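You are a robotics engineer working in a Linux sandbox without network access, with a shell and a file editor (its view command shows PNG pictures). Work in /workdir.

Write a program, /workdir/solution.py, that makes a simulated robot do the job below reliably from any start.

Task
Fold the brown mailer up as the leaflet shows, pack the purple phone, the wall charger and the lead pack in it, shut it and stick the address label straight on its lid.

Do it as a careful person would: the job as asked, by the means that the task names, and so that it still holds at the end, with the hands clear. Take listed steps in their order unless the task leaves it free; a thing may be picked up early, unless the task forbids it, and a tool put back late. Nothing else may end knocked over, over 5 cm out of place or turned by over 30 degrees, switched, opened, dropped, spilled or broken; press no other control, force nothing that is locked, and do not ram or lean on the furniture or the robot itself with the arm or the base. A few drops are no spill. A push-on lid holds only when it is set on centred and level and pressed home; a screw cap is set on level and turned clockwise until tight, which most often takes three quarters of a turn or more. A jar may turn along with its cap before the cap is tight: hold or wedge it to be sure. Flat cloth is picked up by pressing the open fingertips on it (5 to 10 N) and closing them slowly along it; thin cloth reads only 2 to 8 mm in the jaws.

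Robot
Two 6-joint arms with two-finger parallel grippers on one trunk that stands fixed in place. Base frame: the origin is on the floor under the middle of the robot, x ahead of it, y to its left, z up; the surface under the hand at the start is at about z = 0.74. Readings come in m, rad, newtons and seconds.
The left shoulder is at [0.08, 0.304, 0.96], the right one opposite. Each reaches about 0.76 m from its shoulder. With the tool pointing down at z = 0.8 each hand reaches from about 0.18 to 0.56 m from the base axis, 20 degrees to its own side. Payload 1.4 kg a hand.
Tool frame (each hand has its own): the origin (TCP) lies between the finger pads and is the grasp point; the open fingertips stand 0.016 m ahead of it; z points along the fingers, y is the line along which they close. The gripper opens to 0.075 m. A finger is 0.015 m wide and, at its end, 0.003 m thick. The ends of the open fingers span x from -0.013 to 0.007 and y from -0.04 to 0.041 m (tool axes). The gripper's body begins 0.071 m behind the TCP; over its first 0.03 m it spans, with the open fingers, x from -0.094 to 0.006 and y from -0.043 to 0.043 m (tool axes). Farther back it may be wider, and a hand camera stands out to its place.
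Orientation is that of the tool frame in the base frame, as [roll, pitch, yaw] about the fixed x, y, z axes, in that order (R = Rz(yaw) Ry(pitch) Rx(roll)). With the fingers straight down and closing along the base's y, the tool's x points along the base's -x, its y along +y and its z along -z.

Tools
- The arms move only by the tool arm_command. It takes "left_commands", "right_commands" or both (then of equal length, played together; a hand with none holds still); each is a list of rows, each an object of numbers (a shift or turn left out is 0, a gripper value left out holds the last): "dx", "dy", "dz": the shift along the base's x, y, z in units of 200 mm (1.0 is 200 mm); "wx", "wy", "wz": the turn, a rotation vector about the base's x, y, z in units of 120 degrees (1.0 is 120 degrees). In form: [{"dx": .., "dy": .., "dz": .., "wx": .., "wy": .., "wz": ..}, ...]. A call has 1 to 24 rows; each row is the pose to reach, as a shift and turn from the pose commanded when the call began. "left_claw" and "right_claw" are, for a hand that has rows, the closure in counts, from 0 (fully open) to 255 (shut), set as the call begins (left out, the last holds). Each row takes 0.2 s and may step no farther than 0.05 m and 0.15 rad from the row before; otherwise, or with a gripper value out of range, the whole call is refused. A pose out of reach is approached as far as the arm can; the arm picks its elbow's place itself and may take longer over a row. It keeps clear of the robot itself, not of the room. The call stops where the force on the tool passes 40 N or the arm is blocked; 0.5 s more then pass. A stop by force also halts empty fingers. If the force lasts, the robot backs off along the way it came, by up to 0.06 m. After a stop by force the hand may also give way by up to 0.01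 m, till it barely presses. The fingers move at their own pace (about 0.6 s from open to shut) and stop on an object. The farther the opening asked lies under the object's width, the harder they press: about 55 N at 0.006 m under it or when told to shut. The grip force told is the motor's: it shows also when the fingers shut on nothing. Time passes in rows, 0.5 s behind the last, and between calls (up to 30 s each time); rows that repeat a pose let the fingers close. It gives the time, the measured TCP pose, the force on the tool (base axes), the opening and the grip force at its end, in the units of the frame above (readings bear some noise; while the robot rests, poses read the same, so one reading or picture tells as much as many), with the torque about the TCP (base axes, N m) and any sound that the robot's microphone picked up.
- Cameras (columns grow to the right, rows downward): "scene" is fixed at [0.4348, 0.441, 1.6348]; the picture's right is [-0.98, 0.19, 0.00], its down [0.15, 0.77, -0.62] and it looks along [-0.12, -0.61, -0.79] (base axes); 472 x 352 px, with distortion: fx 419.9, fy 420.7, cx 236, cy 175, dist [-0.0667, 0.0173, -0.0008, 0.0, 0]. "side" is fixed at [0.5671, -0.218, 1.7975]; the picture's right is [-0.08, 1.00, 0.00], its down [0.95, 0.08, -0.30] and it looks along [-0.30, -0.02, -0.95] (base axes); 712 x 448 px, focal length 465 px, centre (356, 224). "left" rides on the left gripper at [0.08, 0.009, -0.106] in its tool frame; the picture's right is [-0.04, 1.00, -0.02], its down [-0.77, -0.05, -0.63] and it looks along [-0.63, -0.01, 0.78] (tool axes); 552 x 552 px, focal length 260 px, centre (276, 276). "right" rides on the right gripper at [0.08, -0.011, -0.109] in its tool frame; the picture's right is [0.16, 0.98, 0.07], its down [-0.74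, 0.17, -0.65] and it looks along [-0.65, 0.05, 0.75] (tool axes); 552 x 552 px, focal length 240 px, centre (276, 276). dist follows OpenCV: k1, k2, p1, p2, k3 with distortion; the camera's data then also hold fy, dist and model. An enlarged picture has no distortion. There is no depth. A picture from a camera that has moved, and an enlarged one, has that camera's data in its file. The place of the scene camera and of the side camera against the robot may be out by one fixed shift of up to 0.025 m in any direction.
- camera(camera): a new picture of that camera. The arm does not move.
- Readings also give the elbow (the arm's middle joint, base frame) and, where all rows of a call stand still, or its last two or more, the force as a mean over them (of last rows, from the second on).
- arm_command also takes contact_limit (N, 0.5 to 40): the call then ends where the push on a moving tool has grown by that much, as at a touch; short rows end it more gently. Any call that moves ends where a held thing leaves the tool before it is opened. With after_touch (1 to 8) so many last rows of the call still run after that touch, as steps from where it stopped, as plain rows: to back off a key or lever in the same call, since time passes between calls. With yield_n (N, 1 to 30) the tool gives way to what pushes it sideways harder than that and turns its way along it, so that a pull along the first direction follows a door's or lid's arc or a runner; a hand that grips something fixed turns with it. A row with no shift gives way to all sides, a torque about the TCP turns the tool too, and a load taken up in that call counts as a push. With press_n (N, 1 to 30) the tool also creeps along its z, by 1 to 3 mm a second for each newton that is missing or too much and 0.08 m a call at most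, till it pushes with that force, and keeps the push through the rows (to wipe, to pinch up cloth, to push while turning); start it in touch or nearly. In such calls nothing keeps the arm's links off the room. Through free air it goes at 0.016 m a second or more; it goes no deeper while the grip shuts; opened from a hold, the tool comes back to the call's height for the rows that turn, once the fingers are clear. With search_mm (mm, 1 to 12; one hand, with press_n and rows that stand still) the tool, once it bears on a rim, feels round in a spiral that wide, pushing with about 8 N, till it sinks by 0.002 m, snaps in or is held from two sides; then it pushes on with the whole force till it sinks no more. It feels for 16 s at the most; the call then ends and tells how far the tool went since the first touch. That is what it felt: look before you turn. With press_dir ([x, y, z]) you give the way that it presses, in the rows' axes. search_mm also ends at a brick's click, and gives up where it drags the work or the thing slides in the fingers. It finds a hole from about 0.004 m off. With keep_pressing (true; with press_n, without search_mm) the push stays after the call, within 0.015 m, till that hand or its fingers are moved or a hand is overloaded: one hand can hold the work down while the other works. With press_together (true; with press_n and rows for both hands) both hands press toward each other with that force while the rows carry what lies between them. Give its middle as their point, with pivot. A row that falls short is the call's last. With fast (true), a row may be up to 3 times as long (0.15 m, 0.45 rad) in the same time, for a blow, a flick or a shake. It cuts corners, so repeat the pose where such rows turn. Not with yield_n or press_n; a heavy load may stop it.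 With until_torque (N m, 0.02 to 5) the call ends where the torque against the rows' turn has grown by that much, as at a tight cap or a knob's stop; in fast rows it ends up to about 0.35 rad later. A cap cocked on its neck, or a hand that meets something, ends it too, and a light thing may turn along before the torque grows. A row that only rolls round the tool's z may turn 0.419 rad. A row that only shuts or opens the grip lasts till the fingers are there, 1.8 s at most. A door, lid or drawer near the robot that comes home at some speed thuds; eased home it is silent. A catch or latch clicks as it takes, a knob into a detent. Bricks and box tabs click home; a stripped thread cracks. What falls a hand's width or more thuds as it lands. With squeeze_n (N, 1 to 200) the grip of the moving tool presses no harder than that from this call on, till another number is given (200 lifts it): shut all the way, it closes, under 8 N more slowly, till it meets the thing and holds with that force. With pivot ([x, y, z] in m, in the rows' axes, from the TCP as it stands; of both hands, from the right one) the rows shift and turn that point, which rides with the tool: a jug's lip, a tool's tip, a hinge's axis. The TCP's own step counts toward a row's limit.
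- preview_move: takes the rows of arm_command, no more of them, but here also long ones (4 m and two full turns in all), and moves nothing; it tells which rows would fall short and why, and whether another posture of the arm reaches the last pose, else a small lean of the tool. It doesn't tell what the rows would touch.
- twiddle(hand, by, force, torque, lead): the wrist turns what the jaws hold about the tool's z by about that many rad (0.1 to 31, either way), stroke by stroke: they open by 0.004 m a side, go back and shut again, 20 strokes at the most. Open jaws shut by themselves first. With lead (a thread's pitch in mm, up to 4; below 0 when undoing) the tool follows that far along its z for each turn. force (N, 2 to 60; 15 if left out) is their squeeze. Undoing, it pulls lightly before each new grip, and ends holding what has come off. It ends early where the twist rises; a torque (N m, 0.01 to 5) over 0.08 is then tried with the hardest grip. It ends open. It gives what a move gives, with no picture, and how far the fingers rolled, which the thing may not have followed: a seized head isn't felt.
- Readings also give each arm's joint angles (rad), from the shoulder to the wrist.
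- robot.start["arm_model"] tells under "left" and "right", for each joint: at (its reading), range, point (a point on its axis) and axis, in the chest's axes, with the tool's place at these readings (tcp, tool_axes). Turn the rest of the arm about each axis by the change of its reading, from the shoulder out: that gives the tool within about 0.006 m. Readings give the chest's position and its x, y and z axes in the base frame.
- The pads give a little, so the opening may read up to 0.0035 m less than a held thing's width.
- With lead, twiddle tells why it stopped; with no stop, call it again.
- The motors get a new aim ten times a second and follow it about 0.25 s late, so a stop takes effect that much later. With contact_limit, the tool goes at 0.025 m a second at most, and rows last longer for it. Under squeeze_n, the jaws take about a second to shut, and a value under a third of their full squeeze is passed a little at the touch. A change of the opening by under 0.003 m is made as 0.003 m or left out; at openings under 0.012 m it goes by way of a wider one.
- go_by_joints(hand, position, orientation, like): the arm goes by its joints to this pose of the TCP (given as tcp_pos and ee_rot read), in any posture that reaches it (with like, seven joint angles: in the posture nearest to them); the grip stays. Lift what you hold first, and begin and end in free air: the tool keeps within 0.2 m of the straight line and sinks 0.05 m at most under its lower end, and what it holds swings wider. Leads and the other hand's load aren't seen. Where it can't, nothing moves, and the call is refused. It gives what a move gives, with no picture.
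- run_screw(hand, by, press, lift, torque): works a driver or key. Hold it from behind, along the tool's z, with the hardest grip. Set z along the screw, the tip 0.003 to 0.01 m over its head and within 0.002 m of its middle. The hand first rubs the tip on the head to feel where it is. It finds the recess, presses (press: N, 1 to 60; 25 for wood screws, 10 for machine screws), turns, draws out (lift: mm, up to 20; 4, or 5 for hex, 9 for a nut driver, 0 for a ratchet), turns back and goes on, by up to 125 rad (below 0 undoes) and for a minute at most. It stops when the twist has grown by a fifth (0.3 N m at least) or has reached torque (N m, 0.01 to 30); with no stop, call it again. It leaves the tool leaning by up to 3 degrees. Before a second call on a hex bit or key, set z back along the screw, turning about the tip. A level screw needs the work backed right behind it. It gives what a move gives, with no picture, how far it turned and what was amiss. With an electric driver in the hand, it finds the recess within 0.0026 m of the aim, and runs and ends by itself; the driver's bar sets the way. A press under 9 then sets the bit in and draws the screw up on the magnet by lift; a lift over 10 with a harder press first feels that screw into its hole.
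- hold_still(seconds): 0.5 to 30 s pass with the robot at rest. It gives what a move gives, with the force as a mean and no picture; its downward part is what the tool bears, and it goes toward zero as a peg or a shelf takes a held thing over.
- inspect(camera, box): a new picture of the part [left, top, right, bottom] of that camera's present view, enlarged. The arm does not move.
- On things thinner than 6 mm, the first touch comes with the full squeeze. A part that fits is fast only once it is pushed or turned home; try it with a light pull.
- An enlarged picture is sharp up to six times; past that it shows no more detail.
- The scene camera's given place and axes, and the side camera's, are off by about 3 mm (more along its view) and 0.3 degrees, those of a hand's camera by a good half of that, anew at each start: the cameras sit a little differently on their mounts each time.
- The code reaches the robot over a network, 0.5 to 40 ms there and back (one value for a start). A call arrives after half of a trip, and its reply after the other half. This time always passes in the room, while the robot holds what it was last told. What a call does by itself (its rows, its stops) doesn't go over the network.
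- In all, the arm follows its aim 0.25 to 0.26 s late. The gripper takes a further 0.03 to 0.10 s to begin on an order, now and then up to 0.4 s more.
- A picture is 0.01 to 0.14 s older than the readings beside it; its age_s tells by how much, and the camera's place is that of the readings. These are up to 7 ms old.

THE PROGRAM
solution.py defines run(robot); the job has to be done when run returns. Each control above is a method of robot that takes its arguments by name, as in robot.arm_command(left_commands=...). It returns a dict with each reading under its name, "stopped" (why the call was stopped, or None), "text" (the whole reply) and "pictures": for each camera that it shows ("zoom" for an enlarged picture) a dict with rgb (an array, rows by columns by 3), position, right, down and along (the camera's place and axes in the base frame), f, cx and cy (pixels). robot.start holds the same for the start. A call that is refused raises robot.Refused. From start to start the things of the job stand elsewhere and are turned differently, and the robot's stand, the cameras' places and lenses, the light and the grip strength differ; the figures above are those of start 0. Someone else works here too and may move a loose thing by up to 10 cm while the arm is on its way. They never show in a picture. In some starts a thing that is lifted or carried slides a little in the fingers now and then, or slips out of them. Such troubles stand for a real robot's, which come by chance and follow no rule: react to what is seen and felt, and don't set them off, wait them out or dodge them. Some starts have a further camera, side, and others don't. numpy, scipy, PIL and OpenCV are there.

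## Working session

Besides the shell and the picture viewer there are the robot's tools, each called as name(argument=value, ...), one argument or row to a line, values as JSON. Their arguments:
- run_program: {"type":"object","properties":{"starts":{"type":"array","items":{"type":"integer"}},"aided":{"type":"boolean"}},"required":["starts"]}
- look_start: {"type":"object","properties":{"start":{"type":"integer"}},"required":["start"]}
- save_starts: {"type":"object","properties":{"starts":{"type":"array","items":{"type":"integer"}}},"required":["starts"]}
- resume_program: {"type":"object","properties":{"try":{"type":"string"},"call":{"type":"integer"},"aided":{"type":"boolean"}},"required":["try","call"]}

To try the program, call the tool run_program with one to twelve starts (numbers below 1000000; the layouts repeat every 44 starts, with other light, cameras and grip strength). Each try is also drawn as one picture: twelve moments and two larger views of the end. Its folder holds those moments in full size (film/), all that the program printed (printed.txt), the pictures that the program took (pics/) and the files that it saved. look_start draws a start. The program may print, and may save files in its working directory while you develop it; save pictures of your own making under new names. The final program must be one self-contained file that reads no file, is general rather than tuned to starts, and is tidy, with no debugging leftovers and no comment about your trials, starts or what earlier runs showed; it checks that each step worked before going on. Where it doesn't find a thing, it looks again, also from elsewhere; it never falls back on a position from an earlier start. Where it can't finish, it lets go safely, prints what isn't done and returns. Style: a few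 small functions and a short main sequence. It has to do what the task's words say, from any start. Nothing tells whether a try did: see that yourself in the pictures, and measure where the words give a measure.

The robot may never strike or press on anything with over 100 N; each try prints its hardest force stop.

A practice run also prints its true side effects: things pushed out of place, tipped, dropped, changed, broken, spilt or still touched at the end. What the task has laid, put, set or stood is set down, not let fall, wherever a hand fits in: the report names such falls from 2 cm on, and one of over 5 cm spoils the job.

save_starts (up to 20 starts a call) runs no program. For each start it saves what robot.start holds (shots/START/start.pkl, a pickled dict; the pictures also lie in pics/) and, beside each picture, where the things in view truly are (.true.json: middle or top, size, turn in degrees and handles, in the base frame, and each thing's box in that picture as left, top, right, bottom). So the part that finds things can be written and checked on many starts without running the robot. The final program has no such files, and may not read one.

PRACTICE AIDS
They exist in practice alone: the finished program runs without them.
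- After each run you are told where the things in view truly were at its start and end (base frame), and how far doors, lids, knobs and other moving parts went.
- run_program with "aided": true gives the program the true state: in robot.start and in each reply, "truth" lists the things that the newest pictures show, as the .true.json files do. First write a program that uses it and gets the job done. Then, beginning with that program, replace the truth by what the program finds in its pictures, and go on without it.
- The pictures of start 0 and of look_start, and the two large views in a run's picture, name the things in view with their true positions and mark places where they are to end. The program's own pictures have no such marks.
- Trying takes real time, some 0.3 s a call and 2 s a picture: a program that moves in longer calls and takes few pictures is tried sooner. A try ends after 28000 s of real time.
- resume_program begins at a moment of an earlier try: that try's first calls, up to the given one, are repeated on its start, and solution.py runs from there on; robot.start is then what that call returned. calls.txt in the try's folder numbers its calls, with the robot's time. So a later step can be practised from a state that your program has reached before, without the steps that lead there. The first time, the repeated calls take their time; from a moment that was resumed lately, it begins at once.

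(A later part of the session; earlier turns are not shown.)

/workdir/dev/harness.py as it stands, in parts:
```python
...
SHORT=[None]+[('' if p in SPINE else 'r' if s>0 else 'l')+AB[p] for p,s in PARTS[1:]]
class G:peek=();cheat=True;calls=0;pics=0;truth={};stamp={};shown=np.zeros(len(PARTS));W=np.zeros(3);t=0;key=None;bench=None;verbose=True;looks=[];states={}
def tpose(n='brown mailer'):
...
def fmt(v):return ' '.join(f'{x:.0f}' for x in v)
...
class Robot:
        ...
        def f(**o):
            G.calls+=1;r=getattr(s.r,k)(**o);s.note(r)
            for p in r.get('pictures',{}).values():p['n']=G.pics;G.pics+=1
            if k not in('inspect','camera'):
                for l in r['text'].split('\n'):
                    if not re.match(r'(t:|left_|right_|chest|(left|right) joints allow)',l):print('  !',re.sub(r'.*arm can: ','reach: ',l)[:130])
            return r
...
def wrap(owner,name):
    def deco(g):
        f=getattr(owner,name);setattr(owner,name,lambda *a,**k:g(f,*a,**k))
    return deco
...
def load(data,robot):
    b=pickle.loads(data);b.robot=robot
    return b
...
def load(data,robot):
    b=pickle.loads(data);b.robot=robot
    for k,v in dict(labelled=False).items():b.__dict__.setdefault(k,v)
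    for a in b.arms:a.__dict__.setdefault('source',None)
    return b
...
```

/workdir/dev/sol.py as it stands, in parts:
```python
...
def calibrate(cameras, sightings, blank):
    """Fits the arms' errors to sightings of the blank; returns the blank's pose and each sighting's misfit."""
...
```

```bash
cd /workdir && cat src/4_mailer.py src/7_poses.py src/8_planning.py
```

```text
# ---------------------------------------------------------------- the mailer
# Its own axes: x to the right, y toward the lid, z up from the table. The flat blank's right
# half is described (side 1); the left half (side -1) is its mirror image.

MID = 0.8
HINGES = {"front": ("base", -X_AXIS, (0, -56)), "back": ("base", X_AXIS, (0, 56)),
          "lid": ("back", X_AXIS, (0, 118)), "tuck": ("lid", X_AXIS, (0, 227.7)),
          "front_ear": ("front", -Y_AXIS, (88.4, 0)), "back_ear": ("back", -Y_AXIS, (88.4, 0)),
          "wing": ("lid", -Y_AXIS, (82.4, 0)), "outer": ("base", -Y_AXIS, (90.7, 0)),
          "top": ("outer", -Y_AXIS, (152.8, 0)), "inner": ("top", -Y_AXIS, (157.5, 0))}
EAR = [(88.4, 58), (136, 58), (140, 62), (140, 100.3), (115, 114.5), (88.4, 116)]
OUTLINES = {"base": [(90.7, -56), (90.7, 56)],
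            "front": [(2, -106.7), (5.3, -108), (9.3, -112), (11, -117.6), (88.4, -117.6), (88.4, -56)],
            "back": [(88.4, 56), (88.4, 118)],
            "lid": [(82.4, 118), (82.4, 227.7)],
            "tuck": [(78.3, 227.7), (78.3, 262), (76.7, 270.4), (71.9, 277.6), (64.7, 282.3), (56.3, 284)],
            "front_ear": [(x, -y) for x, y in EAR[::-1]],
            "back_ear": EAR,
            "wing": [(82.4, 120.4), (91, 121.3), (98.5, 124.2), (108.7, 131.2), (119.6, 142.3), (128, 153),
                     (136, 165.8), (136, 203.4), (82.4, 222.6)],
            "outer": [(90.7, -56.8), (152.8, -56.8), (152.8, 56.8), (90.7, 56.8)],
            "top": [(152.8, -53.7), (157.5, -53.5), (157.5, 53.5), (152.8, 53.7)],
            "inner": [(157.5, -53.5), (217.4, -50.5), (217.4, -41), (219.4, -38.5), (219.4, -21), (217.4, -18.5),
                      (217.4, 18.5), (219.4, 21), (219.4, 38.5), (217.4, 41), (217.4, 50.5), (157.5, 53.5)]}
SPINE = ("base", "front", "back", "lid", "tuck")
SIDE_WALL = ("front_ear", "back_ear", "outer", "top", "inner")
PARTS = [(panel, side) for panel in OUTLINES for side in ((1,) if panel in SPINE else (1, -1))]
CORNER = np.array([-225, -125])


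def part(panel, side=1):
    return PARTS.index((panel, 1 if panel in SPINE else side))


def lineage(panel):
    """The hinges from the base out to a panel."""
    return [] if panel == "base" else lineage(HINGES[panel][0]) + [panel]


def fold(panel, *degrees):
    """Where a panel's flat coordinates go, given the angles of its lineage."""
    if panel == "base":
        return np.eye(4)
    parent, axis, point = HINGES[panel]
    return fold(parent, *degrees[:-1]) @ turn(axis, degrees[-1], (*point, MID))


class Panel:
    """One panel's shape: as a picture, as points spread over it, and as points along its rim."""

    def __init__(self, name):
        corners = np.array(OUTLINES[name])
        if name in SPINE:
            corners = np.vstack([corners, corners[::-1] * (-1, 1)])
        self.mask = cv2.fillPoly(np.zeros((840, 900), np.uint8), [np.int32(2 * (corners - CORNER) + 0.5)], 1)
        corners = np.insert(corners, 2, MID, 1)
        rim = [(a + (b - a) * (i + 0.5) / count, unit(b - a)) for a, b in zip(corners, np.roll(corners, -1, 0))
               for count in [int(norm(b - a) / 5)] for i in range(count)]
        self.rim, self.along = np.moveaxis(np.array(rim), 1, 0)
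        inside = grid(np.arange(-220, 220, 8), np.arange(-120, 290, 8), [MID]).reshape(-1, 3)
        self.points = np.vstack([corners, self.rim, inside[self.covers(inside)]])

    def covers(self, points):
        return sample(self.mask, 2 * (points[:, :2] - CORNER)) > 0


PANELS = {name: Panel(name) for name in OUTLINES}
CUT = {name: ~np.any([other.covers(beyond * (side, 1, 1)) for other in PANELS.values() for side in (1, -1)], 0)
       for name, panel in PANELS.items() for beyond in [panel.rim + np.cross(panel.along, UP)]}


class Mailer:
    """Where the mailer is believed to be and how it is folded."""

    def __init__(self, pose, angles=None):
        self.pose = pose
        self.angles = np.zeros(len(PARTS)) if angles is None else angles.copy()
        self.latched = []

    def angle(self, panel, side=1):
        return self.angles[part(panel, side)]

    def lid(self):
        """The lid's angle as it would be on an upright back wall."""
        return self.angle("back") + self.angle("lid") - 89

    def frame(self, panel, side=1):
        return self.pose @ np.diag([side, 1, 1, 1]) @ fold(panel, *(self.angle(p, side) for p in lineage(panel)))

    def points(self):
        return np.vstack([apply(self.frame(*p), PANELS[p[0]].points) for p in PARTS])

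    def hinge(self, panel, side):
        """A hinge's axis and a point on it."""
        parent, axis, point = HINGES[panel]
        M = self.frame(parent, side)
        return side * M[:3, :3] @ axis, apply(M, (*point, MID))

    def rim(self, panel, side):
        """Points on a panel's rim, each with the directions along it and out from it, and the face's normal."""
        M, shape = self.frame(panel, side), PANELS[panel]
        directions = (shape.along, np.cross(shape.along, UP), np.tile(UP, (len(shape.rim), 1)))
        return np.stack([apply(M, shape.rim), *(d @ M[:3, :3].T for d in directions)], 1)

    def trace(self, eye, points, parts):
        """For rays through points: how far before the point they first meet card, and its normal."""
        lead, normals = np.full(len(points), -np.inf), np.zeros((len(points), 3))
        for panel, side in parts:
            M = self.frame(panel, side)
            origin, rays = apply(inv(M), eye), (points - eye) @ M[:3, :3]
            share = (MID - origin[2]) / (rays[:, 2] + 1e-9)
            here = (1 - share) * norm(rays, axis=1)
            first = (share > 0) & (here > lead) & PANELS[panel].covers(origin + share[:, None] * rays)
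            lead[first], normals[first] = here[first], M[:3, 2]
        return lead, normals

    def edges(self, view, rim, radius, outline=False, parts=PARTS):
        """Which rim points should show as edges, their way across the view, their miss, and how clear they are."""
        points, along, out, normal = np.moveaxis(rim, 1, 0)
        rays = unit(points - view.eye)
        across = unit(np.cross(along, rays))
        across *= np.sign(dot(across, out))[:, None]
        behind, facing = self.trace(view.eye, points + 3 * across, parts)
        bare = np.isinf(behind)
        shown = view.sees(points) & (self.trace(view.eye, points, parts)[0] < 3) & (np.abs(dot(rays, normal)) > 0.1)
        shown &= (np.abs(dot(rays, along)) < 0.95) & ((behind < -8) | (np.abs(dot(facing, normal)) < 0.8))
        shown &= bare | (not outline)
        if not shown.any():
            return shown, across[shown], np.zeros(0), np.zeros(0)
        points = points + MID * np.abs(dot(across, normal))[:, None] * across
        return shown, across[shown], *view.card_edges(points[shown], along[shown], across[shown], bare[shown], radius)

    def scan(self, views, panel, side):
        """Sets one hinge to the angle at which the cut edges of all that it carries show best."""
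        axis, point = self.hinge(panel, side)
        carried = [p for p in PARTS if panel in lineage(p[0]) and part(panel, p[1]) == part(panel, side)]
        others = [p for p in PARTS if p not in carried]
        rim = np.vstack([self.rim(*p)[CUT[p[0]]] for p in carried])
        changes = np.arange(-40, 92 if panel == "lid" else 116, 2.5) - self.angle(panel, side)
        changes -= changes[np.abs(changes).argmin()]
        rim[:, 0] -= point
        rims = np.vstack([rim @ rot(axis * rad(change)).T for change in changes])
        rims[:, 0] += point
        inside = rims[:, 0] - 8 * rims[:, 2]
        votes = np.zeros(len(rims))
        for view in views:
            shown, _, _, clear = self.edges(view, rims, 3, parts=others)
            votes[shown] += clear - 0.3
            votes -= view.sees(inside) * (1 - sample(cv2.dilate(view.card, np.ones((7, 7))), view.project(inside)))
        votes = votes.reshape(len(changes), -1).sum(1) - 1.5 * np.sqrt(np.abs(changes))
        self.angles[part(panel, side)] += changes[votes.argmax()]

    def fit(self, views, radii, leeway, give, outline=False):
        """Draws pose and hinges onto the edges in the views; returns how many edge points agree, and what share.

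        leeway and give tell how far the pose and the hinges may be from what was believed.
        """
        spread = np.r_[leeway[:3], rad(leeway[3:]), rad(give * np.ones(len(PARTS)))[1:], [1.0] * 3 * len(views)]
        moved = np.zeros(len(spread))
        for radius in radii:
            rims = [self.rim(*p) for p in PARTS]
            carried = np.repeat([[h in [part(name, side) for name in lineage(panel)] for h in range(1, len(PARTS))]
                                 for panel, side in PARTS], [len(rim) for rim in rims], 0)
            axes, pivots = np.moveaxis(np.array([self.hinge(*p) for p in PARTS[1:]]), 1, 0)
            rim, found = np.vstack(rims), []
            for view, own in zip(views, np.eye(len(views))):
                shown, across, miss, clear = self.edges(view, rim, radius, outline)
                points = rim[shown, 0]
                hinges = dot(np.cross(axes, points[:, None] - pivots), across[:, None]) * carried[shown]
                found.append(np.c_[across, np.cross(points - self.pose[:3, 3], across), hinges,
                                   np.kron(own, across), miss, clear])
            found = np.vstack(found)
            slopes, miss, clear = found[:, :-2] * spread, found[:, -2], found[:, -1]
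            step = np.zeros(len(spread))
            for scale in radius * np.array([1, 0.5, 0.3, 0.2, 0.2]):
                weighted = slopes.T * clear / (scale ** 2 + (slopes @ step - miss) ** 2) / 6
                step = np.linalg.solve(weighted @ slopes + np.eye(len(step)), weighted @ miss - moved)
            agree = (clear > 0.3) & (np.abs(slopes @ step - miss) < 1.2)
            count = 5 + len(PARTS)
            moved[:count] += step[:count]
            step *= spread
            self.pose = frame(rot(step[3:6]) @ self.pose[:3, :3], self.pose[:3, 3] + step[:3])
            self.angles[1:] += np.degrees(step[6:count])
        return agree.sum(), agree.sum() / max(len(agree), 1)

    def track(self, views, table, guesses):
        """Follows the mailer from guesses at its hinges, or else seeks it nearby; returns the share of edges that agree."""
        random, believed, best = np.random.default_rng(0), self.pose, (-1,)
        locked = [side in self.latched and panel in SIDE_WALL or len(self.latched) == 2 and panel in ("front", "back")
                  for panel, side in PARTS]
        for spread in np.linspace(0, 1, 25):
            x, y, angle = random.normal(0, (50, 50, 12)) * np.sqrt(spread)
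            for guess in guesses:
                self.pose, self.angles = shift(x, y) @ believed @ turn(UP, angle), np.where(locked, 90, guess)
                self.fit(views, (30, 20, 12, 7), (20, 20, 0.7, 0.5, 0.5, 8), np.where(locked, 0.3, 10), outline=True)
                for hinge, fast in zip(PARTS, locked):
                    if hinge[0] not in ("base", "top") and not fast:
                        self.scan(views, *hinge)
                count, share = self.fit(views, (6, 4, 2.5, 2), (5, 5, 0.7, 0.5, 0.5, 3), np.where(locked, 0.3, 5))
                if count * share > best[0]:
                    best = count * share, share, self.pose, self.angles
            if best[1] > 0.5:
                break
        _, share, pose, self.angles = best
        self.pose = shift(*pose[:2, 3], table) @ turn(UP, yaw(pose))
        return share


# ---------------------------------------------------------------- the hands' poses, in the mailer's axes

def mirror(pose, side):
    return np.diag([side, 1, 1, 1]) @ pose @ np.diag([1, side, 1, 1])


def pinch(x, y, toward, camera=-90):
    """A hand that lies in the flat blank's plane, with the card between its fingers."""
    return hand((x, y, MID), toward + camera, 90, toward)


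def back(distance):
    return shift(z=-distance)


def turned_like(other, pose):
    return frame(other[:3, :3], pose[:3, 3])


def edge_grip(height, tilt=0):
    """One fingertip on the front crease, the other on the table before the front wall's edge."""
    return turn(-X_AXIS, tilt, (0, -50, 0)) @ hand((50, -85.5, height + 3), 0, 40, 0)


def edge_push(angle, gap, short=0):
    """Open fingers, with the outer one's pad against the edge of the slanting front wall."""
    return hand((50, gap / 2 - short - 56 - 62 * cos(angle), max(62 * sin(angle) - 22, 6)), 0, 40, 0)


def front_twist(angle, height=45):
    return fold("front", angle) @ pinch(50, -56 - height, -50, 90)


def front_hold(side, angle=87):
    return mirror(fold("front", angle) @ pinch(58, -100, -41, 90), side)


def tipped(angle):
    """Tips the blank over its right rear edge."""
    return turn((-83, 163, 0), angle, (219, 40, 0))


def ear_hold(side, wall, ear=0, slant=30):
    return mirror(fold("back_ear", wall, ear) @ pinch(122, 98, slant) @ back(-9), side)


def ear_sweep(side, end):
    """Shut fingers that push an ear round nearly onto its wall, passing under the lid's wing, and leave upward."""
    if end > 0:
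        stops = [(0, 36, 43, -25, 18), (30, 11, 43, -38, 16), (60, 6, 40, -50, 16), (85, 5, 36, -60, 19),
                 (110, 4, 32, -70, 22), (130, 3, 32, -78, 22), (152, 2, 33, -85, 21)]
    else:
        stops = [(angle, off, 20, 0, 28) for angle, off in ((0, 20), (30, 8), (60, 6), (85, 5), (110, 4), (130, 4), (148, 3))]

    def beside(angle, off, lean, toward, height, radius=42):
        x, y = radius * cos(angle) + off * sin(angle), off * cos(angle) - radius * sin(angle)
        return mirror(hand((88.4 + x, end * (58 + y), height), -158, lean, toward), side)
    there = [beside(*stops[0][:4], 45, 80)] + [beside(*stop) for stop in stops]
    return there, [beside(*stop[:4], 28) for stop in stops[-2:1:-1]] + [beside(*stops[2][:4], 85, 50)]


def roller(side, point, lean, gap=0, slant=37):
    """A hand that closes across the side wall, with its inner finger at a point."""
    return mirror(shift(*point) @ turn(Y_AXIS, lean) @ hand((0, 0, 0), -90, slant, -90) @ shift(y=-gap / 2), side)


def under_flap(side, outer, top, off, lean, gap=0):
    return roller(side, apply(fold("inner", outer, top, top), (197, -5, -off)), lean, gap)


def lid_push(angle):
    return hand(apply(fold("lid", 86, angle), (55, 215, 6)), -140, 35, -60)


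def wing_hold(side, lid, wing):
    return mirror(fold("wing", 88, lid, wing) @ pinch(118, 184, 22), side)


def wing_fork(side, lid, x, out, swivel, gap):
    """Open fingers from the side: one on the wing, this far out from the lid, the other behind it."""
    return mirror(fold("lid", 88, lid) @ shift(x, 192, out) @ turn(Y_AXIS, swivel) @ pinch(0, 0, 22) @ shift(y=-gap / 2), side)


def tuck_hold(lid, tuck):
    return fold("tuck", 89, lid, tuck) @ pinch(35, 262, 50)


def tuck_fork(lid, tuck, out=0):
    """Fingers 42 mm apart that cradle the corner between lid and tuck flap."""
    depth = 30 * sin(tuck)
    swivel = np.degrees(np.arccos((depth + 1) / 42))
    corner = fold("lid", 89, lid) @ shift(0, 229 + 30 * cos(tuck) + out, depth)
    return corner @ turn(X_AXIS, -swivel) @ pinch(0, 0, 22 + lid / 6) @ shift(y=-21)


def backstop(y, x=-5, height=45):
    return hand((x, y, height), 180, 50, 172)


def dab(side, x, y, height):
    return hand((x, y, height), -120, 15, -25) if side > 0 else hand((x, y, height), 200, 35, 165)


def grasp(lean):
    """In a thing's own axes: the hand that takes it across its width."""
    return hand((0, 0, -3.5), 0, lean, 0)


def in_box(side, height):
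    return shift(0, 6, height) @ turn(UP, 90 - 90 * side)


def label_hold(swing, camera, elevation, y=0, z=0):
    """In the label's axes: the hand that pinches its near end, moved ahead and up."""
    return shift(y=-30) @ turn(UP, swing) @ hand((0, y, z), camera, 90 - elevation, -90)


# ---------------------------------------------------------------- where to work

AMPLE = 15


def shape(**angles):
    return Mailer(np.eye(4), np.array([angles.get(panel, 0.0) for panel, _ in PARTS])).points()[::4]


def stages():
    """For each stage of the work, the mailer's shape and the hardest poses: side, pose, gap and force downward."""
    def side_wall(side):
        poses = [ear_sweep(side, end)[0][i] for end in (1, -1) for i in (0, 3, -1)]
        poses += [roller(side, (x, -5, z), 55) for x, z in ((250, 80), (240, 25), (195, 14))]
        return [(side, pose, 0, 0) for pose in poses] + rolling(side) + [
            (side, under_flap(side, 68, 6, 2, 28, 66), 66, 0), (-side, front_hold(-side), 0, 12),
            (-side, front_hold(-side) @ back(50), 40, 0)]

    def rolling(side):
        return [(side, under_flap(side, 90, 52, 0, 0, 66), 66, 2), (side, roller(side, (88, 16, 10), -3, 0, 45), 10, 14)]

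    flat, walled = shape(), shape(front=90, back=88, lid=-38)
    erect = shape(front=90, back=90, lid=-30, front_ear=90, back_ear=90, outer=90, top=90, inner=90)
    wings = [(side, pose, 50, 0) for side in (1, -1) for pose in (
        wing_hold(side, -20, 22) @ back(50), wing_hold(side, -20, 89), wing_fork(side, -17, 145, 22, -76, 56),
        wing_fork(side, -14, 80, 36, -70, 56), wing_fork(side, -12, 52, 18, -5, 17))]
    return {
        "front lift": (flat, [(1, edge_grip(-1, -4), 75, 16), (1, edge_grip(-1, 43), 60, 16), (-1, dab(-1, -55, 0, 3), 0, 9)]),
        "front crease": (flat, [(1, front_twist(145), 7, 9), (1, front_twist(92), 0, 7)]),
        "back lift": (flat, [(-1, tipped(13) @ ear_hold(-1, 0, 20, -8) @ back(far), 60, 0) for far in (0, 60)]
                      + [(-1, ear_hold(-1, 90), 0, 4), (1, front_hold(1) @ back(50), 30, 0)]),
        "back crease": (walled, [(-1, ear_hold(-1, wall, ear), 0, 8) for wall, ear in ((153, -30), (110, -5))]),
        "handing over": (walled, [(-1, ear_hold(-1, 86, -12) @ back(far), 30, 0) for far in (0, 45)]
                         + [(1, front_hold(1) @ back(55), 40, 0)]),
        "left side": (walled, side_wall(-1)),
        "left roll": (walled, rolling(-1) + [(1, ear_hold(1, 76, 0, 34) @ back(50), 45, 0), (1, ear_hold(1, 95, 0, 34), 0, 5),
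                                             (1, front_hold(1) @ back(50), 30, 0), (-1, front_hold(-1) @ back(55), 40, 0)]),
        "right side": (walled, side_wall(1) + [(1, lid_push(-38), 0, 0)]),
        "packing": (erect, [(side, pose, 50, 0) for side in (1, -1) for pose in (
            in_box(side, 10) @ grasp(0), in_box(side, 90) @ grasp(0), front_hold(side), wing_hold(side, -20, 22))]),
        "lid": (erect, wings + [(1, tuck_hold(-20, 28), 50, 0), (1, tuck_hold(-30, 105), 0, 3), (1, tuck_hold(25, 50), 0, 3),
                                (1, tuck_fork(10, 64) @ back(35), 42, 0), (1, tuck_fork(69, 114), 42, 0), (-1, backstop(80), 0, 0), (-1, dab(-1, 30, 25, 63), 0, 5),
                                (1, LABEL_PLACE @ label_hold(0, 0, 30, -30, 16), 12, 0)])}


def margins(bench, spot, points, poses):
    """What each of the hands' poses has to spare with the mailer at a spot, and what the mailer itself has."""
    yield from (bench.ease(bench.arm(side), spot @ pose, *rest) for side, pose, *rest in poses)
    yield bench.inside_mat(apply(spot, [(x, points[:, 1].min(), 0) for x in (0, 60)])).min()
    yield bench.fixtures.query(apply(spot, points))[0].min() - 8


def choose_spot(bench, near, stage):
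    """The mailer's pose, near a given one, at which the hands' poses are easiest."""
    spots = grid(range(280, 450, 10), range(-160, 170, 20), range(-130, -45, 5)).reshape(-1, 3)
    costs = norm((spots - (*near[:2, 3], yaw(near))) * (1, 1, 3), axis=1) / 20
    best = (-np.inf, None)
    for cost, (x, y, angle) in zip(np.sort(costs), spots[costs.argsort()]):
        spot, least = shift(x, y, bench.table) @ turn(UP, angle), AMPLE
        if AMPLE - cost <= best[0]:
            break
        if all((least := min(least, margin)) - cost > best[0] for margin in margins(bench, spot, *stage)):
            best = least - cost, spot
    return best[1]


def plan_spots(bench):
    """The arms' reach is short, so the mailer is moved a little from stage to stage."""
    spot = middle = shift(385, 0, bench.table) @ turn(UP, -90)
    for name, stage in stages().items():
        spot = bench.spots[name] = choose_spot(bench, between(spot, middle, 0.5), stage)


def work_area(bench):
    """Low points that the mailer and the hands pass through before it is packed."""
    points = []
    for name, (outline, poses) in list(stages().items())[:-1]:
        points.append(apply(bench.spots[name], outline))
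        for side, pose, gap, _ in poses:
            centres, radii = bench.arm(side).balls(bench.arm(side).solve(bench.spots[name] @ pose)[0], gap)
            points.append(centres - np.outer(radii, UP))
    return np.array([point for point in np.vstack(points) if point[2] < bench.table + 30])
```

```bash
cd /workdir && cat >> dev/harness.py <<'E'
@wrap(sol,'calibrate')
def _(f,cameras,sightings,blank):
    r=cameras.rig.robot;cameras.rig.robot=None
    pickle.dump((cameras,sightings,blank,G.__dict__.get('sights')),open(f'cal{G.calls}.pkl','wb'));cameras.rig.robot=r;G.sights=[]
    B,e=f(cameras,sightings,blank);print('cal',fmt(e*10));return B,e
@wrap(sol,'fit_blank')
def _(f,view,pose):
    P=f(view,pose);G.__dict__.setdefault('sights',[]).append((view.args,pose,P,[(a.q,a.aim,a.wanted) for a in G.bench.arms] if G.bench else None));return P
@wrap(sol,'locate_blank')
def _(f,b):
    G.bench=b;return f(b)
E
./do "calibrate_on_blank"; head -40 runs/092_start56/calls.txt | cut -c1-160; git -C /workdir status 2>&1 | head -2; ls dev
```

```text
1 2.8 s arm_command
2 5.7 s arm_command
3 5.7 s inspect
4 5.8 s inspect
5 5.8 s inspect
6 5.8 s inspect
7 12.1 s arm_command
8 12.1 s inspect
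9 15.0 s arm_command
10 15.0 s inspect
11 19.0 s arm_command
12 19.1 s inspect
13 21.5 s arm_command
14 21.5 s inspect
15 24.1 s arm_command
16 24.1 s inspect
17 26.8 s arm_command
18 26.8 s inspect
19 29.4 s arm_command
20 29.4 s inspect
21 33.5 s arm_command
22 33.5 s inspect
23 35.9 s arm_command
24 35.9 s inspect
25 40.4 s arm_command
26 45.6 s arm_command
27 45.7 s inspect
28 50.1 s arm_command
29 50.1 s inspect
30 53.8 s arm_command
31 53.8 s inspect
32 57.8 s arm_command
33 57.8 s inspect
34 63.6 s arm_command
35 65.0 s arm_command
36 65.0 s inspect
37 69.4 s arm_command
38 69.4 s inspect
39 73.3 s arm_command
40 73.3 s inspect
bash: line 806: git: command not found
__pycache__
clear.py
clr.py
core.py
dbg.py
dry.py
dry2.py
ed.py
evaltrack.py
fake.py
flatfit.py
harness.py
kin.py
lab.py
lab2.py
lay2.py
layouts.py
mailer.py
main1.py
maps.py
mats.pkl
mont.py
optsweep.py
ov.py
precal.pkl
precal.py
reach.py
retrack.py
see.py
seel.py
shape.py
shotsurvey.py
sol.py
spots.py
steps.py
steps_063.py
util.py
```

run_program(
  starts=[56,46],
  aided=true,
)

```text
start 56: the program ran to its end; ended at 12 s after 8 calls; force stops 0; side effects: none; picture: runs/093_start56/film.png
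truly, at the start (base frame, m): brown mailer middle [0.284, -0.283, 0.749], turned -14.0 degrees; purple phone middle [0.332, 0.137, 0.756], turned 32.0 degrees; brown mailer inside top [0.285, -0.279, 0.75], turned -14.0 degrees; wall charger middle [0.44, 0.118, 0.756], turned -126.0 degrees; lead pack middle [0.549, 0.088, 0.756], turned -42.0 degrees; address label middle [0.398, -0.501, 0.823], turned -98.0 degrees; brown mailer right front ear middle [0.374, -0.393, 0.749], turned to -0.0 degrees (shut 90.0, open 0.0); brown mailer front wall middle [0.263, -0.368, 0.749], turned to 0.0 degrees (shut 90.0, open 0.0); brown mailer right outer wall middle [0.403, -0.312, 0.749], turned to -0.0 degrees (shut 90.0, open 0.0); label feeder middle [0.438, -0.507, 0.786], turned -98.0 degrees; brown mailer right wall top middle [0.435, -0.32, 0.749], turned to 0.0 degrees (shut 90.0, open 0.0); brown mailer right inner wall middle [0.467, -0.328, 0.749], turned to 0.0 degrees (shut 90.0, open 0.0); brown mailer right back ear middle [0.414, -0.227, 0.749], turned to 0.0 degrees (shut 90.0, open 0.0); brown mailer back wall middle [0.305, -0.199, 0.749], turned to -0.0 degrees (shut 90.0, open 0.0); brown mailer left front ear middle [0.154, -0.339, 0.749], turned to -0.0 degrees (shut 90.0, open 0.0); brown mailer left outer wall middle [0.166, -0.254, 0.749], turned to -0.0 degrees (shut 90.0, open 0.0)
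truly, at the end (base frame, m): brown mailer middle [0.284, -0.283, 0.749], turned -14.0 degrees; purple phone middle [0.332, 0.137, 0.756], turned 32.0 degrees; brown mailer inside top [0.285, -0.279, 0.75], turned -14.0 degrees; wall charger middle [0.44, 0.118, 0.756], turned -126.0 degrees; lead pack middle [0.549, 0.088, 0.756], turned -42.0 degrees; address label middle [0.398, -0.501, 0.823], turned -98.0 degrees; brown mailer lid middle [0.325, -0.115, 0.749], turned to -0.0 degrees (shut 90.0, open 0.0); brown mailer left lid wing middle [0.223, -0.089, 0.749], turned to 0.0 degrees (shut 90.0, open 0.0); brown mailer back wall middle [0.305, -0.199, 0.749], turned to -0.0 degrees (shut 90.0, open 0.0); brown mailer tuck flap middle [0.345, -0.035, 0.749], turned to -0.0 degrees (shut 90.0, open 0.0); brown mailer left back ear middle [0.194, -0.174, 0.749], turned to 0.0 degrees (shut 90.0, open 0.0); brown mailer right lid wing middle [0.428, -0.139, 0.749], turned to 0.0 degrees (shut 90.0, open 0.0); brown mailer left outer wall middle [0.166, -0.254, 0.749], turned to -0.0 degrees (shut 90.0, open 0.0); brown mailer right back ear middle [0.414, -0.227, 0.749], turned to 0.0 degrees (shut 90.0, open 0.0); brown mailer right outer wall middle [0.403, -0.312, 0.749], turned to -0.0 degrees (shut 90.0, open 0.0); brown mailer front wall middle [0.263, -0.368, 0.749], turned to 0.0 degrees (shut 90.0, open 0.0)
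truly, parts that move: brown mailer right front ear turns from 90 (shut) to 0 (open) degrees: -0 at the start, -0 to -0 on the way, -0 at the end; brown mailer front wall turns from 90 (shut) to 0 (open) degrees: 0 at the start, 0 to 0 on the way, 0 at the end; brown mailer right outer wall turns from 90 (shut) to 0 (open) degrees: -0 at the start, -0 to -0 on the way, -0 at the end; brown mailer right wall top turns from 90 (shut) to 0 (open) degrees: 0 at the start, 0 to 0 on the way, 0 at the end; brown mailer right inner wall turns from 90 (shut) to 0 (open) degrees: 0 at the start, 0 to 0 on the way, 0 at the end; brown mailer right back ear turns from 90 (shut) to 0 (open) degrees: 0 at the start, 0 to 0 on the way, 0 at the end; brown mailer back wall turns from 90 (shut) to 0 (open) degrees: -0 at the start, -0 to -0 on the way, -0 at the end; brown mailer left front ear turns from 90 (shut) to 0 (open) degrees: -0 at the start, -0 to -0 on the way, -0 at the end

start 46: the program ran to its end; ended at 11 s after 8 calls; force stops 0; side effects: none; picture: runs/093_start46/film.png
truly, at the start (base frame, m): brown mailer middle [0.379, -0.238, 0.739], turned 95.0 degrees; purple phone middle [0.589, -0.012, 0.745], turned -70.0 degrees; brown mailer inside top [0.375, -0.238, 0.74], turned 95.0 degrees; wall charger middle [0.444, 0.086, 0.746], turned -133.0 degrees; lead pack middle [0.618, 0.102, 0.746], turned 90.0 degrees; address label middle [0.372, -0.549, 0.813], turned -76.0 degrees; brown mailer back wall middle [0.292, -0.245, 0.739], turned to -0.0 degrees (shut 90.0, open 0.0); brown mailer lid middle [0.207, -0.252, 0.739], turned to -0.0 degrees (shut 90.0, open 0.0); brown mailer left back ear middle [0.303, -0.358, 0.739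], turned to 0.0 degrees (shut 90.0, open 0.0); brown mailer left lid wing middle [0.214, -0.357, 0.739], turned to 0.0 degrees (shut 90.0, open 0.0); brown mailer left outer wall middle [0.389, -0.36, 0.739], turned to -0.0 degrees (shut 90.0, open 0.0); brown mailer right back ear middle [0.285, -0.132, 0.739], turned to 0.0 degrees (shut 90.0, open 0.0); brown mailer right lid wing middle [0.197, -0.146, 0.739], turned to 0.0 degrees (shut 90.0, open 0.0); brown mailer tuck flap middle [0.124, -0.258, 0.739], turned to -0.0 degrees (shut 90.0, open 0.0); brown mailer left wall top middle [0.391, -0.393, 0.739], turned to 0.0 degrees (shut 90.0, open 0.0); brown mailer right outer wall middle [0.37, -0.116, 0.739], turned to -0.0 degrees (shut 90.0, open 0.0)
truly, at the end (base frame, m): brown mailer middle [0.379, -0.238, 0.739], turned 95.0 degrees; purple phone middle [0.589, -0.012, 0.745], turned -70.0 degrees; brown mailer inside top [0.375, -0.238, 0.74], turned 95.0 degrees; wall charger middle [0.444, 0.086, 0.746], turned -133.0 degrees; lead pack middle [0.618, 0.102, 0.746], turned 90.0 degrees; address label middle [0.372, -0.549, 0.813], turned -76.0 degrees; brown mailer right back ear middle [0.285, -0.132, 0.739], turned to 0.0 degrees (shut 90.0, open 0.0); brown mailer right wall top middle [0.367, -0.083, 0.739], turned to 0.0 degrees (shut 90.0, open 0.0); brown mailer right outer wall middle [0.37, -0.116, 0.739], turned to -0.0 degrees (shut 90.0, open 0.0); brown mailer right inner wall middle [0.364, -0.05, 0.739], turned to 0.0 degrees (shut 90.0, open 0.0); brown mailer right lid wing middle [0.197, -0.146, 0.739], turned to 0.0 degrees (shut 90.0, open 0.0); brown mailer right front ear middle [0.455, -0.118, 0.739], turned to -0.0 degrees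 (shut 90.0, open 0.0); brown mailer back wall middle [0.292, -0.245, 0.739], turned to -0.0 degrees (shut 90.0, open 0.0); brown mailer lid middle [0.207, -0.252, 0.739], turned to -0.0 degrees (shut 90.0, open 0.0); brown mailer front wall middle [0.465, -0.231, 0.739], turned to 0.0 degrees (shut 90.0, open 0.0); brown mailer tuck flap middle [0.124, -0.258, 0.739], turned to -0.0 degrees (shut 90.0, open 0.0)
truly, parts that move: brown mailer back wall turns from 90 (shut) to 0 (open) degrees: -0 at the start, -0 to -0 on the way, -0 at the end; brown mailer lid turns from 90 (shut) to 0 (open) degrees: -0 at the start, -0 to -0 on the way, -0 at the end; brown mailer left back ear turns from 90 (shut) to 0 (open) degrees: 0 at the start, 0 to 0 on the way, 0 at the end; brown mailer left lid wing turns from 90 (shut) to 0 (open) degrees: 0 at the start, 0 to 0 on the way, 0 at the end; brown mailer left outer wall turns from 90 (shut) to 0 (open) degrees: -0 at the start, -0 to -0 on the way, -0 at the end; brown mailer right back ear turns from 90 (shut) to 0 (open) degrees: 0 at the start, 0 to 0 on the way, 0 at the end; brown mailer right lid wing turns from 90 (shut) to 0 (open) degrees: 0 at the start, 0 to 0 on the way, 0 at the end; brown mailer tuck flap turns from 90 (shut) to 0 (open) degrees: -0 at the start, -0 to -0 on the way, -0 at the end
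```

```bash
cd /workdir && tail -5 runs/093_start56/log.txt; sed -i "s/G.__dict__.setdefault('sights',\[\]).append/G.sights.append/; s/^class G:peek=();/class G:sights=[];peek=();/" dev/harness.py; cat dev/fake.py | head -70; cat dev/dry2.py
```

```text
  File "/workdir/dev/harness.py", line 168, in _
    P=f(view,pose);G.__dict__.setdefault('sights',[]).append((view.args,pose,P,[(a.q,a.aim,a.wanted) for a in G.bench.arms] if G.bench else None));return P
                   ^^^^^^^^^^^^^^^^^^^^^
AttributeError: 'mappingproxy' object has no attribute 'setdefault'

# fake robot for smoke tests of harness + perception plumbing: start pictures only, arms follow commands exactly
import sys,os;sys.path[:0]=['/workdir/dev','/workdir']
from sol import *
import util
class Fake:
    Refused=RuntimeError
    def __init__(s,st):
        s.start=util.start(st);s.start['truth']=list(util.truth(st).values());s.now=dict(s.start,stopped=None,text='t:');s.now.pop('pictures');s.A={n:Arm(s.start,n) for n in('left','right')};s.seat={n:inv(a.tcp)@told_pose(s.start['pictures'][n]) for n,a in s.A.items()}
    def arm_command(s,**o):
        for n,a in s.A.items():
            if n+'_commands' in o:
                r=o[n+'_commands'][-1];M=a.tcp=frame(rot(np.array([r[k] for k in('wx','wy','wz')])*rad(120))@a.tcp[:3,:3],a.tcp[:3,3]+200*np.array([r[k] for k in('dx','dy','dz')]))
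                s.now[n+'_tcp_pos']=M[:3,3]/1e3;s.now[n+'_ee_rot']=Rotation.from_matrix(M[:3,:3]).as_euler('xyz')
        s.now['t']+=1;return dict(s.now)
    def inspect(s,camera,box):
        p=dict(util.start(1)['pictures'][camera]);T=util.truth(1)['brown mailer'];B=shift(*np.array(T['centre'])*1e3)@turn(UP,T['yaw'])
        if camera in s.A:
            M=s.A[camera].tcp@s.seat[camera];p.update(position=M[:3,3]/1e3,right=M[:3,0],down=M[:3,1],along=M[:3,2]);im=np.full_like(p['rgb'],(50,100,70))
            for n,sd in PARTS:
                o=np.array(OUTLINES[n]);o=np.vstack([o,o[::-1]*(-1,1)]) if n in SPINE else o*(sd,1);X=apply(inv(M)@B,np.insert(o,2,0,1))
                cv2.fillPoly(im,[np.int32(((p['cx']-.5,p['cy']-.5)+p['f']*X[:,:2]/np.maximum(X[:,2:],5))*16)],(180,150,115),cv2.LINE_AA,4)
            p['rgb']=im
        return dict(pictures={'zoom':p},text='',truth=s.start['truth'])
if __name__=='__main__':
    os.makedirs('/tmp/f_start1',exist_ok=True);os.chdir('/tmp/f_start1');import solution;solution.run(Fake(1))
# kinematic dry run of the built program: ./py dev/dry2.py "steps" starts...
from lay2 import *
import sol,harness,traceback,time,io,contextlib,os
from harness import where
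os.chdir('/tmp');seen={};N=[0,0]
def raised(b):P=b.box.points();return P[P[:,2]>b.table+10]
def warn(kind,val):
    k=kind+' '+where().split('/')[-1]
    seen[k]=min(val,seen.get(k,999))
def play(self,paths,settle=1,gap=None,**o):
    for a in paths:
        if gap is not None:a.gap=48 if o.get('squeeze_n')==9 else gap
    n=max(map(len,paths.values()));N[0]+=1;N[1]+=.2*(n+settle)+.5
    for i in sorted({*range(0,n,2),n-1}):
        for a,p in paths.items():
            a.command(*p[min(i,len(p)-1)]);a.q=a.wanted
        (c,r),(d,s)=[a.balls(a.q,a.gap) for a in self.arms];D=norm(c[:,None]-d,axis=2)-r[:,None]-s
        if D.min()<8:warn('HANDS',D.min())
        if min(D[-10:].min(),D[:,-10:].min())<20:warn('ARMS',min(D[-10:].min(),D[:,-10:].min()))
        for a in paths:
            c,r=a.balls(a.aim,a.gap);m=(off_body(c)-r).min()
            if m<16:warn('BEAM'+a.name[0],m)
            c,r=a.balls(a.q,a.gap);m=(self.fixtures.query(c)[0]-r).min()
            if m<2 and 'take_label' not in where():warn('FIX'+a.name[0],m)
            m=(c[:,2]-r-self.table)[20:38].min()
            if m<4:warn('TABLE'+a.name[0],m)
            if self.items and not any(w in where() for w in('carry','rake')):
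                m=(distance(c,np.vstack(self.item_points()))-r).min()
                if m<2:warn('ITEM'+a.name[0],m)
            if self.box and any(w in where() for w in('carry','rake','take_label')) and len(raised(self)):
                m=(distance(c,raised(self))-r).min()
                if m<3:warn('BOX'+a.name[0],m)
    for a in paths:a.aim=a.q
    self.clicks+='roll_in' in where()
Rig.play=play;Mailer.track=lambda s,v,t,g:setattr(s,'angles',g[0]) or 1;Cameras.views=lambda *a:[];harness.keep=lambda *a,**k:0
def dry(st,text):
    l=layout(st);where_is=dict(l['items']);seen.clear();N[:]=0,0;ev=[]
    class Rb:start=util.start(st)
    b=Bench(Rb());b.st=st;b.needed=np.zeros((0,3));sol.find_mat=lambda *a:(1,l['mat']);sol.find_label=lambda *a:(2,l['label']);sol.locate_blank=lambda b:b.stand_by() or l['box']
    for a in b.arms:a.mount=shift(*a.points[0])@nudge(np.r_[0,0,0,0,-.012,0])@shift(*-a.points[0])
    sol.sight_blank=lambda C,n,B:inv(l['box'])@C.pose(n);sol.calibrate=lambda C,s,B:(B,np.zeros(len(s)))
    def spot(b,v,n,*a):b.items[n]=where_is[n]=b.items.get(n,where_is[n]);return True
    sol.spot_item=spot;sol.spot_label=lambda b,a,*x,**k:(2,a);sol.from_above=lambda *a:np.ones(1);Cameras.look=lambda *a:0
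    def note(n):
        f=ORIG.setdefault(n,getattr(sol,n))
        def g(*a):
            r=f(*a);where_is.update(b.items);ev.append(n[0] if n!='carry' else a[2].name[0].upper());return r
        g.__code__=g.__code__.replace(co_firstlineno=f.__code__.co_firstlineno);setattr(sol,n,g)
    for n in('rake','carry','slide_along'):note(n)
    for k,v in PATCH.items():setattr(sol,k,v)
    t=time.time();err=''
    try:
        for s in text.split(';'):
            name,*args=s.strip().split(' ',1);eval(f"{name}(b,{''.join(args)})",vars(sol),dict(b=b))
    except Trouble as e:
        f=[x for x in traceback.extract_tb(e.__traceback__) if x.lineno>harness.STEP0][-1];err=f'!{str(e)[:42]} @{f.name}{f.lineno-getattr(sol,f.name,fp).__code__.co_firstlineno}'
    except Exception:err=traceback.format_exc().replace('^','').replace('~','')[-250:]
    b.err=err;print(st,''.join(ev),'; '.join(f'{k} {v:.0f}' for k,v in sorted(seen.items(),key=lambda i:i[1])[:4]),err,flush=True);return b
def quick(b):
    f=f'/tmp/spots{b.st}.pkl';b.box=Mailer(layout(b.st)['box']);b.table=b.box.pose[2,3];map_room(b);find_items(b)
    if not os.path.exists(f) or os.path.getmtime(f)<os.path.getmtime('/workdir/src/8_planning.py'):plan_spots(b);pickle.dump(b.spots,open(f,'wb'))
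    b.spots=pickle.load(open(f,'rb'))
sol.quick=quick;_fp=sol.free_places
def fp(b,n,needed):b.needed=needed;return _fp(b,n,needed)
sol.free_places=fp
ORIG={};PATCH={}
PREP='calibrate_on_blank;map_room;find_items;plan_spots'
ALL=PREP+';raise_front_wall;raise_back_wall;fold_left_side;fold_right_side;pack;fold_wings;fold_tuck;shut_lid;stick_label'
if __name__=='__main__':
    text=sys.argv[1].replace('PREP',PREP).replace('ALL',ALL)
    from multiprocessing import Pool
    def one(st):b=dry(st,text);return b.err and draw(st,b.box,b.items,b.needed)
    with Pool(2) as p:sheet([i for i in p.map(one,[int(a) for a in sys.argv[2:]] or range(44),1) if len(i)] or [canvas()])
```

run_program(
  starts=[56],
  aided=true,
)

```text
start 56: the program ran to its end; ended at 86 s after 45 calls; force stops 0; side effects: none; picture: runs/094_start56/film.png
truly, at the start (base frame, m): brown mailer middle [0.284, -0.283, 0.749], turned -14.0 degrees; purple phone middle [0.332, 0.137, 0.756], turned 32.0 degrees; brown mailer inside top [0.285, -0.279, 0.75], turned -14.0 degrees; wall charger middle [0.44, 0.118, 0.756], turned -126.0 degrees; lead pack middle [0.549, 0.088, 0.756], turned -42.0 degrees; address label middle [0.398, -0.501, 0.823], turned -98.0 degrees; brown mailer right front ear middle [0.374, -0.393, 0.749], turned to -0.0 degrees (shut 90.0, open 0.0); brown mailer front wall middle [0.263, -0.368, 0.749], turned to 0.0 degrees (shut 90.0, open 0.0); brown mailer right outer wall middle [0.403, -0.312, 0.749], turned to -0.0 degrees (shut 90.0, open 0.0); label feeder middle [0.438, -0.507, 0.786], turned -98.0 degrees; brown mailer right wall top middle [0.435, -0.32, 0.749], turned to 0.0 degrees (shut 90.0, open 0.0); brown mailer right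 inner wall middle [0.467, -0.328, 0.749], turned to 0.0 degrees (shut 90.0, open 0.0); brown mailer right back ear middle [0.414, -0.227, 0.749], turned to 0.0 degrees (shut 90.0, open 0.0); brown mailer back wall middle [0.305, -0.199, 0.749], turned to -0.0 degrees (shut 90.0, open 0.0); brown mailer left front ear middle [0.154, -0.339, 0.749], turned to -0.0 degrees (shut 90.0, open 0.0); brown mailer left outer wall middle [0.166, -0.254, 0.749], turned to -0.0 degrees (shut 90.0, open 0.0)
truly, at the end (base frame, m): brown mailer middle [0.284, -0.283, 0.749], turned -14.0 degrees; purple phone middle [0.332, 0.137, 0.756], turned 32.0 degrees; brown mailer inside top [0.285, -0.279, 0.75], turned -14.0 degrees; wall charger middle [0.44, 0.118, 0.756], turned -126.0 degrees; lead pack middle [0.549, 0.088, 0.756], turned -42.0 degrees; address label middle [0.398, -0.501, 0.823], turned -98.0 degrees; brown mailer back wall middle [0.305, -0.199, 0.749], turned to -0.0 degrees (shut 90.0, open 0.0); brown mailer left back ear middle [0.194, -0.174, 0.749], turned to 0.0 degrees (shut 90.0, open 0.0); brown mailer left outer wall middle [0.166, -0.254, 0.749], turned to -0.0 degrees (shut 90.0, open 0.0); brown mailer front wall middle [0.263, -0.368, 0.749], turned to 0.0 degrees (shut 90.0, open 0.0); brown mailer right back ear middle [0.414, -0.227, 0.749], turned to 0.0 degrees (shut 90.0, open 0.0); brown mailer right outer wall middle [0.403, -0.312, 0.749], turned to -0.0 degrees (shut 90.0, open 0.0); brown mailer lid middle [0.325, -0.115, 0.749], turned to -0.0 degrees (shut 90.0, open 0.0); brown mailer left wall top middle [0.133, -0.246, 0.749], turned to -0.0 degrees (shut 90.0, open 0.0); brown mailer left front ear middle [0.154, -0.339, 0.749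], turned to -0.0 degrees (shut 90.0, open 0.0); brown mailer right wall top middle [0.435, -0.32, 0.749], turned to 0.0 degrees (shut 90.0, open 0.0)
truly, parts that move: brown mailer right front ear turns from 90 (shut) to 0 (open) degrees: -0 at the start, -0 to -0 on the way, -0 at the end; brown mailer front wall turns from 90 (shut) to 0 (open) degrees: 0 at the start, 0 to 0 on the way, 0 at the end; brown mailer right outer wall turns from 90 (shut) to 0 (open) degrees: -0 at the start, -0 to -0 on the way, -0 at the end; brown mailer right wall top turns from 90 (shut) to 0 (open) degrees: 0 at the start, 0 to 0 on the way, 0 at the end; brown mailer right inner wall turns from 90 (shut) to 0 (open) degrees: 0 at the start, 0 to 0 on the way, 0 at the end; brown mailer right back ear turns from 90 (shut) to 0 (open) degrees: 0 at the start, 0 to 0 on the way, 0 at the end; brown mailer back wall turns from 90 (shut) to 0 (open) degrees: -0 at the start, -0 to -0 on the way, -0 at the end; brown mailer left front ear turns from 90 (shut) to 0 (open) degrees: -0 at the start, -0 to -0 on the way, -0 at the end
```

```bash
cd /workdir && cat runs/094_start56/log.txt; cat > /tmp/c.py <<'E'
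from harness import *
import sol
cams,S,B,sg=pickle.load(open(glob.glob('/workdir/runs/094_start56/cal*.pkl')[0],'rb'))
B2=None
import scipy.optimize as so
def ls(f,x,**k):
    k['max_nfev']=NF;r=so.least_squares(f,x,**k);print('nfev',r.nfev,'cost',round(r.cost,1));print(np.round(r.x,1));ls.r=r;return r
sol.least_squares=ls;os.chdir('/tmp')
for NF in(15,100):
    B2,e=sol.calibrate(cams,S,B)
print(ls.r.fun[:108].reshape(-1,6))
E
./py /tmp/c.py
```

```text
cal 18 4.2 9.5 W [-4.1  3.8  2.9]
cal 41 31 25 18 6 14 13 8 20 95 47 65 84 90 43 76 80 67
TROUBLE 45 the arms could not be calibrated
nfev 15 cost 101.5
[ 0.4  0.   0.1 -0.1  0.8 -0.4 -0.3 -0.  -0.3  0.2 -0.2 -0.1 -0.1  0.  -0.   0.   0.1 -0.1  0.1  0.   0.5 -1.2 -0.7  0.3  0.   0.3  0.1  0.1 -0.1  0.1 -0.   0.   0.  -0.  -0.1  0.2  0.1 -0.1]
cal 18 4.2 9.5 W [0. 0. 0.]
cal 41 31 25 18 6 14 13 8 20 95 47 65 84 90 43 76 80 67
nfev 22 cost 8.1
[ 0.2  0.2 -0.6  0.   0.5 -0.2 -0.5 -0.1 -0.2  0.9 -1.2 -0.6 -0.3 -0.  -1.4  0.8  0.8 -0.8 -0.3 -0.   0.8 -1.7 -1.4  0.5  0.1  0.2 -0.3  0.3  0.3  1.  -0.7  0.   0.1 -0.1 -0.1  0.2  0.1 -0.1]
cal 18 0.8 1.4 W [0. 0. 0.]
cal 10 13 4 6 8 6 7 8 10 7 7 12 5 11 8 13 14 11
[[ 0.6 -0.   0.3 -0.2  0.5 -0.5]
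 [-0.4  0.6  0.4  0.   0.2  0.9]
 [ 0.  -0.1  0.3 -0.1 -0.3 -0. ]
 [ 0.  -0.3  0.5 -0.1  0.  -0.3]
 [ 0.3 -0.1 -0.7 -0.   0.2 -0.2]
 [ 0.1 -0.2 -0.2  0.4 -0.  -0. ]
 [-0.2  0.5 -0.1 -0.3 -0.   0.3]
 [ 0.1  0.3 -0.5 -0.5  0.2 -0.2]
 [-0.5 -0.7 -0.1  0.4 -0.4 -0.2]
 [ 0.6 -0.  -0.1 -0.   0.2 -0.1]
 [ 0.1  0.1  0.1 -0.6  0.  -0.3]
 [-0.3  0.2  0.2  0.2 -1.  -0.1]
 [-0.2  0.3 -0.3 -0.1  0.2 -0.1]
 [-0.3  0.7 -0.4  0.2 -0.6  0.2]
 [ 0.1 -0.5  0.4 -0.3  0.4  0. ]
 [ 0.4 -0.3 -1.1  0.4  0.2 -0.2]
 [-0.6 -0.6  0.7 -0.1  0.5  0.7]
 [ 0.2  0.2  0.1 -0.8 -0.7 -0. ]]
```

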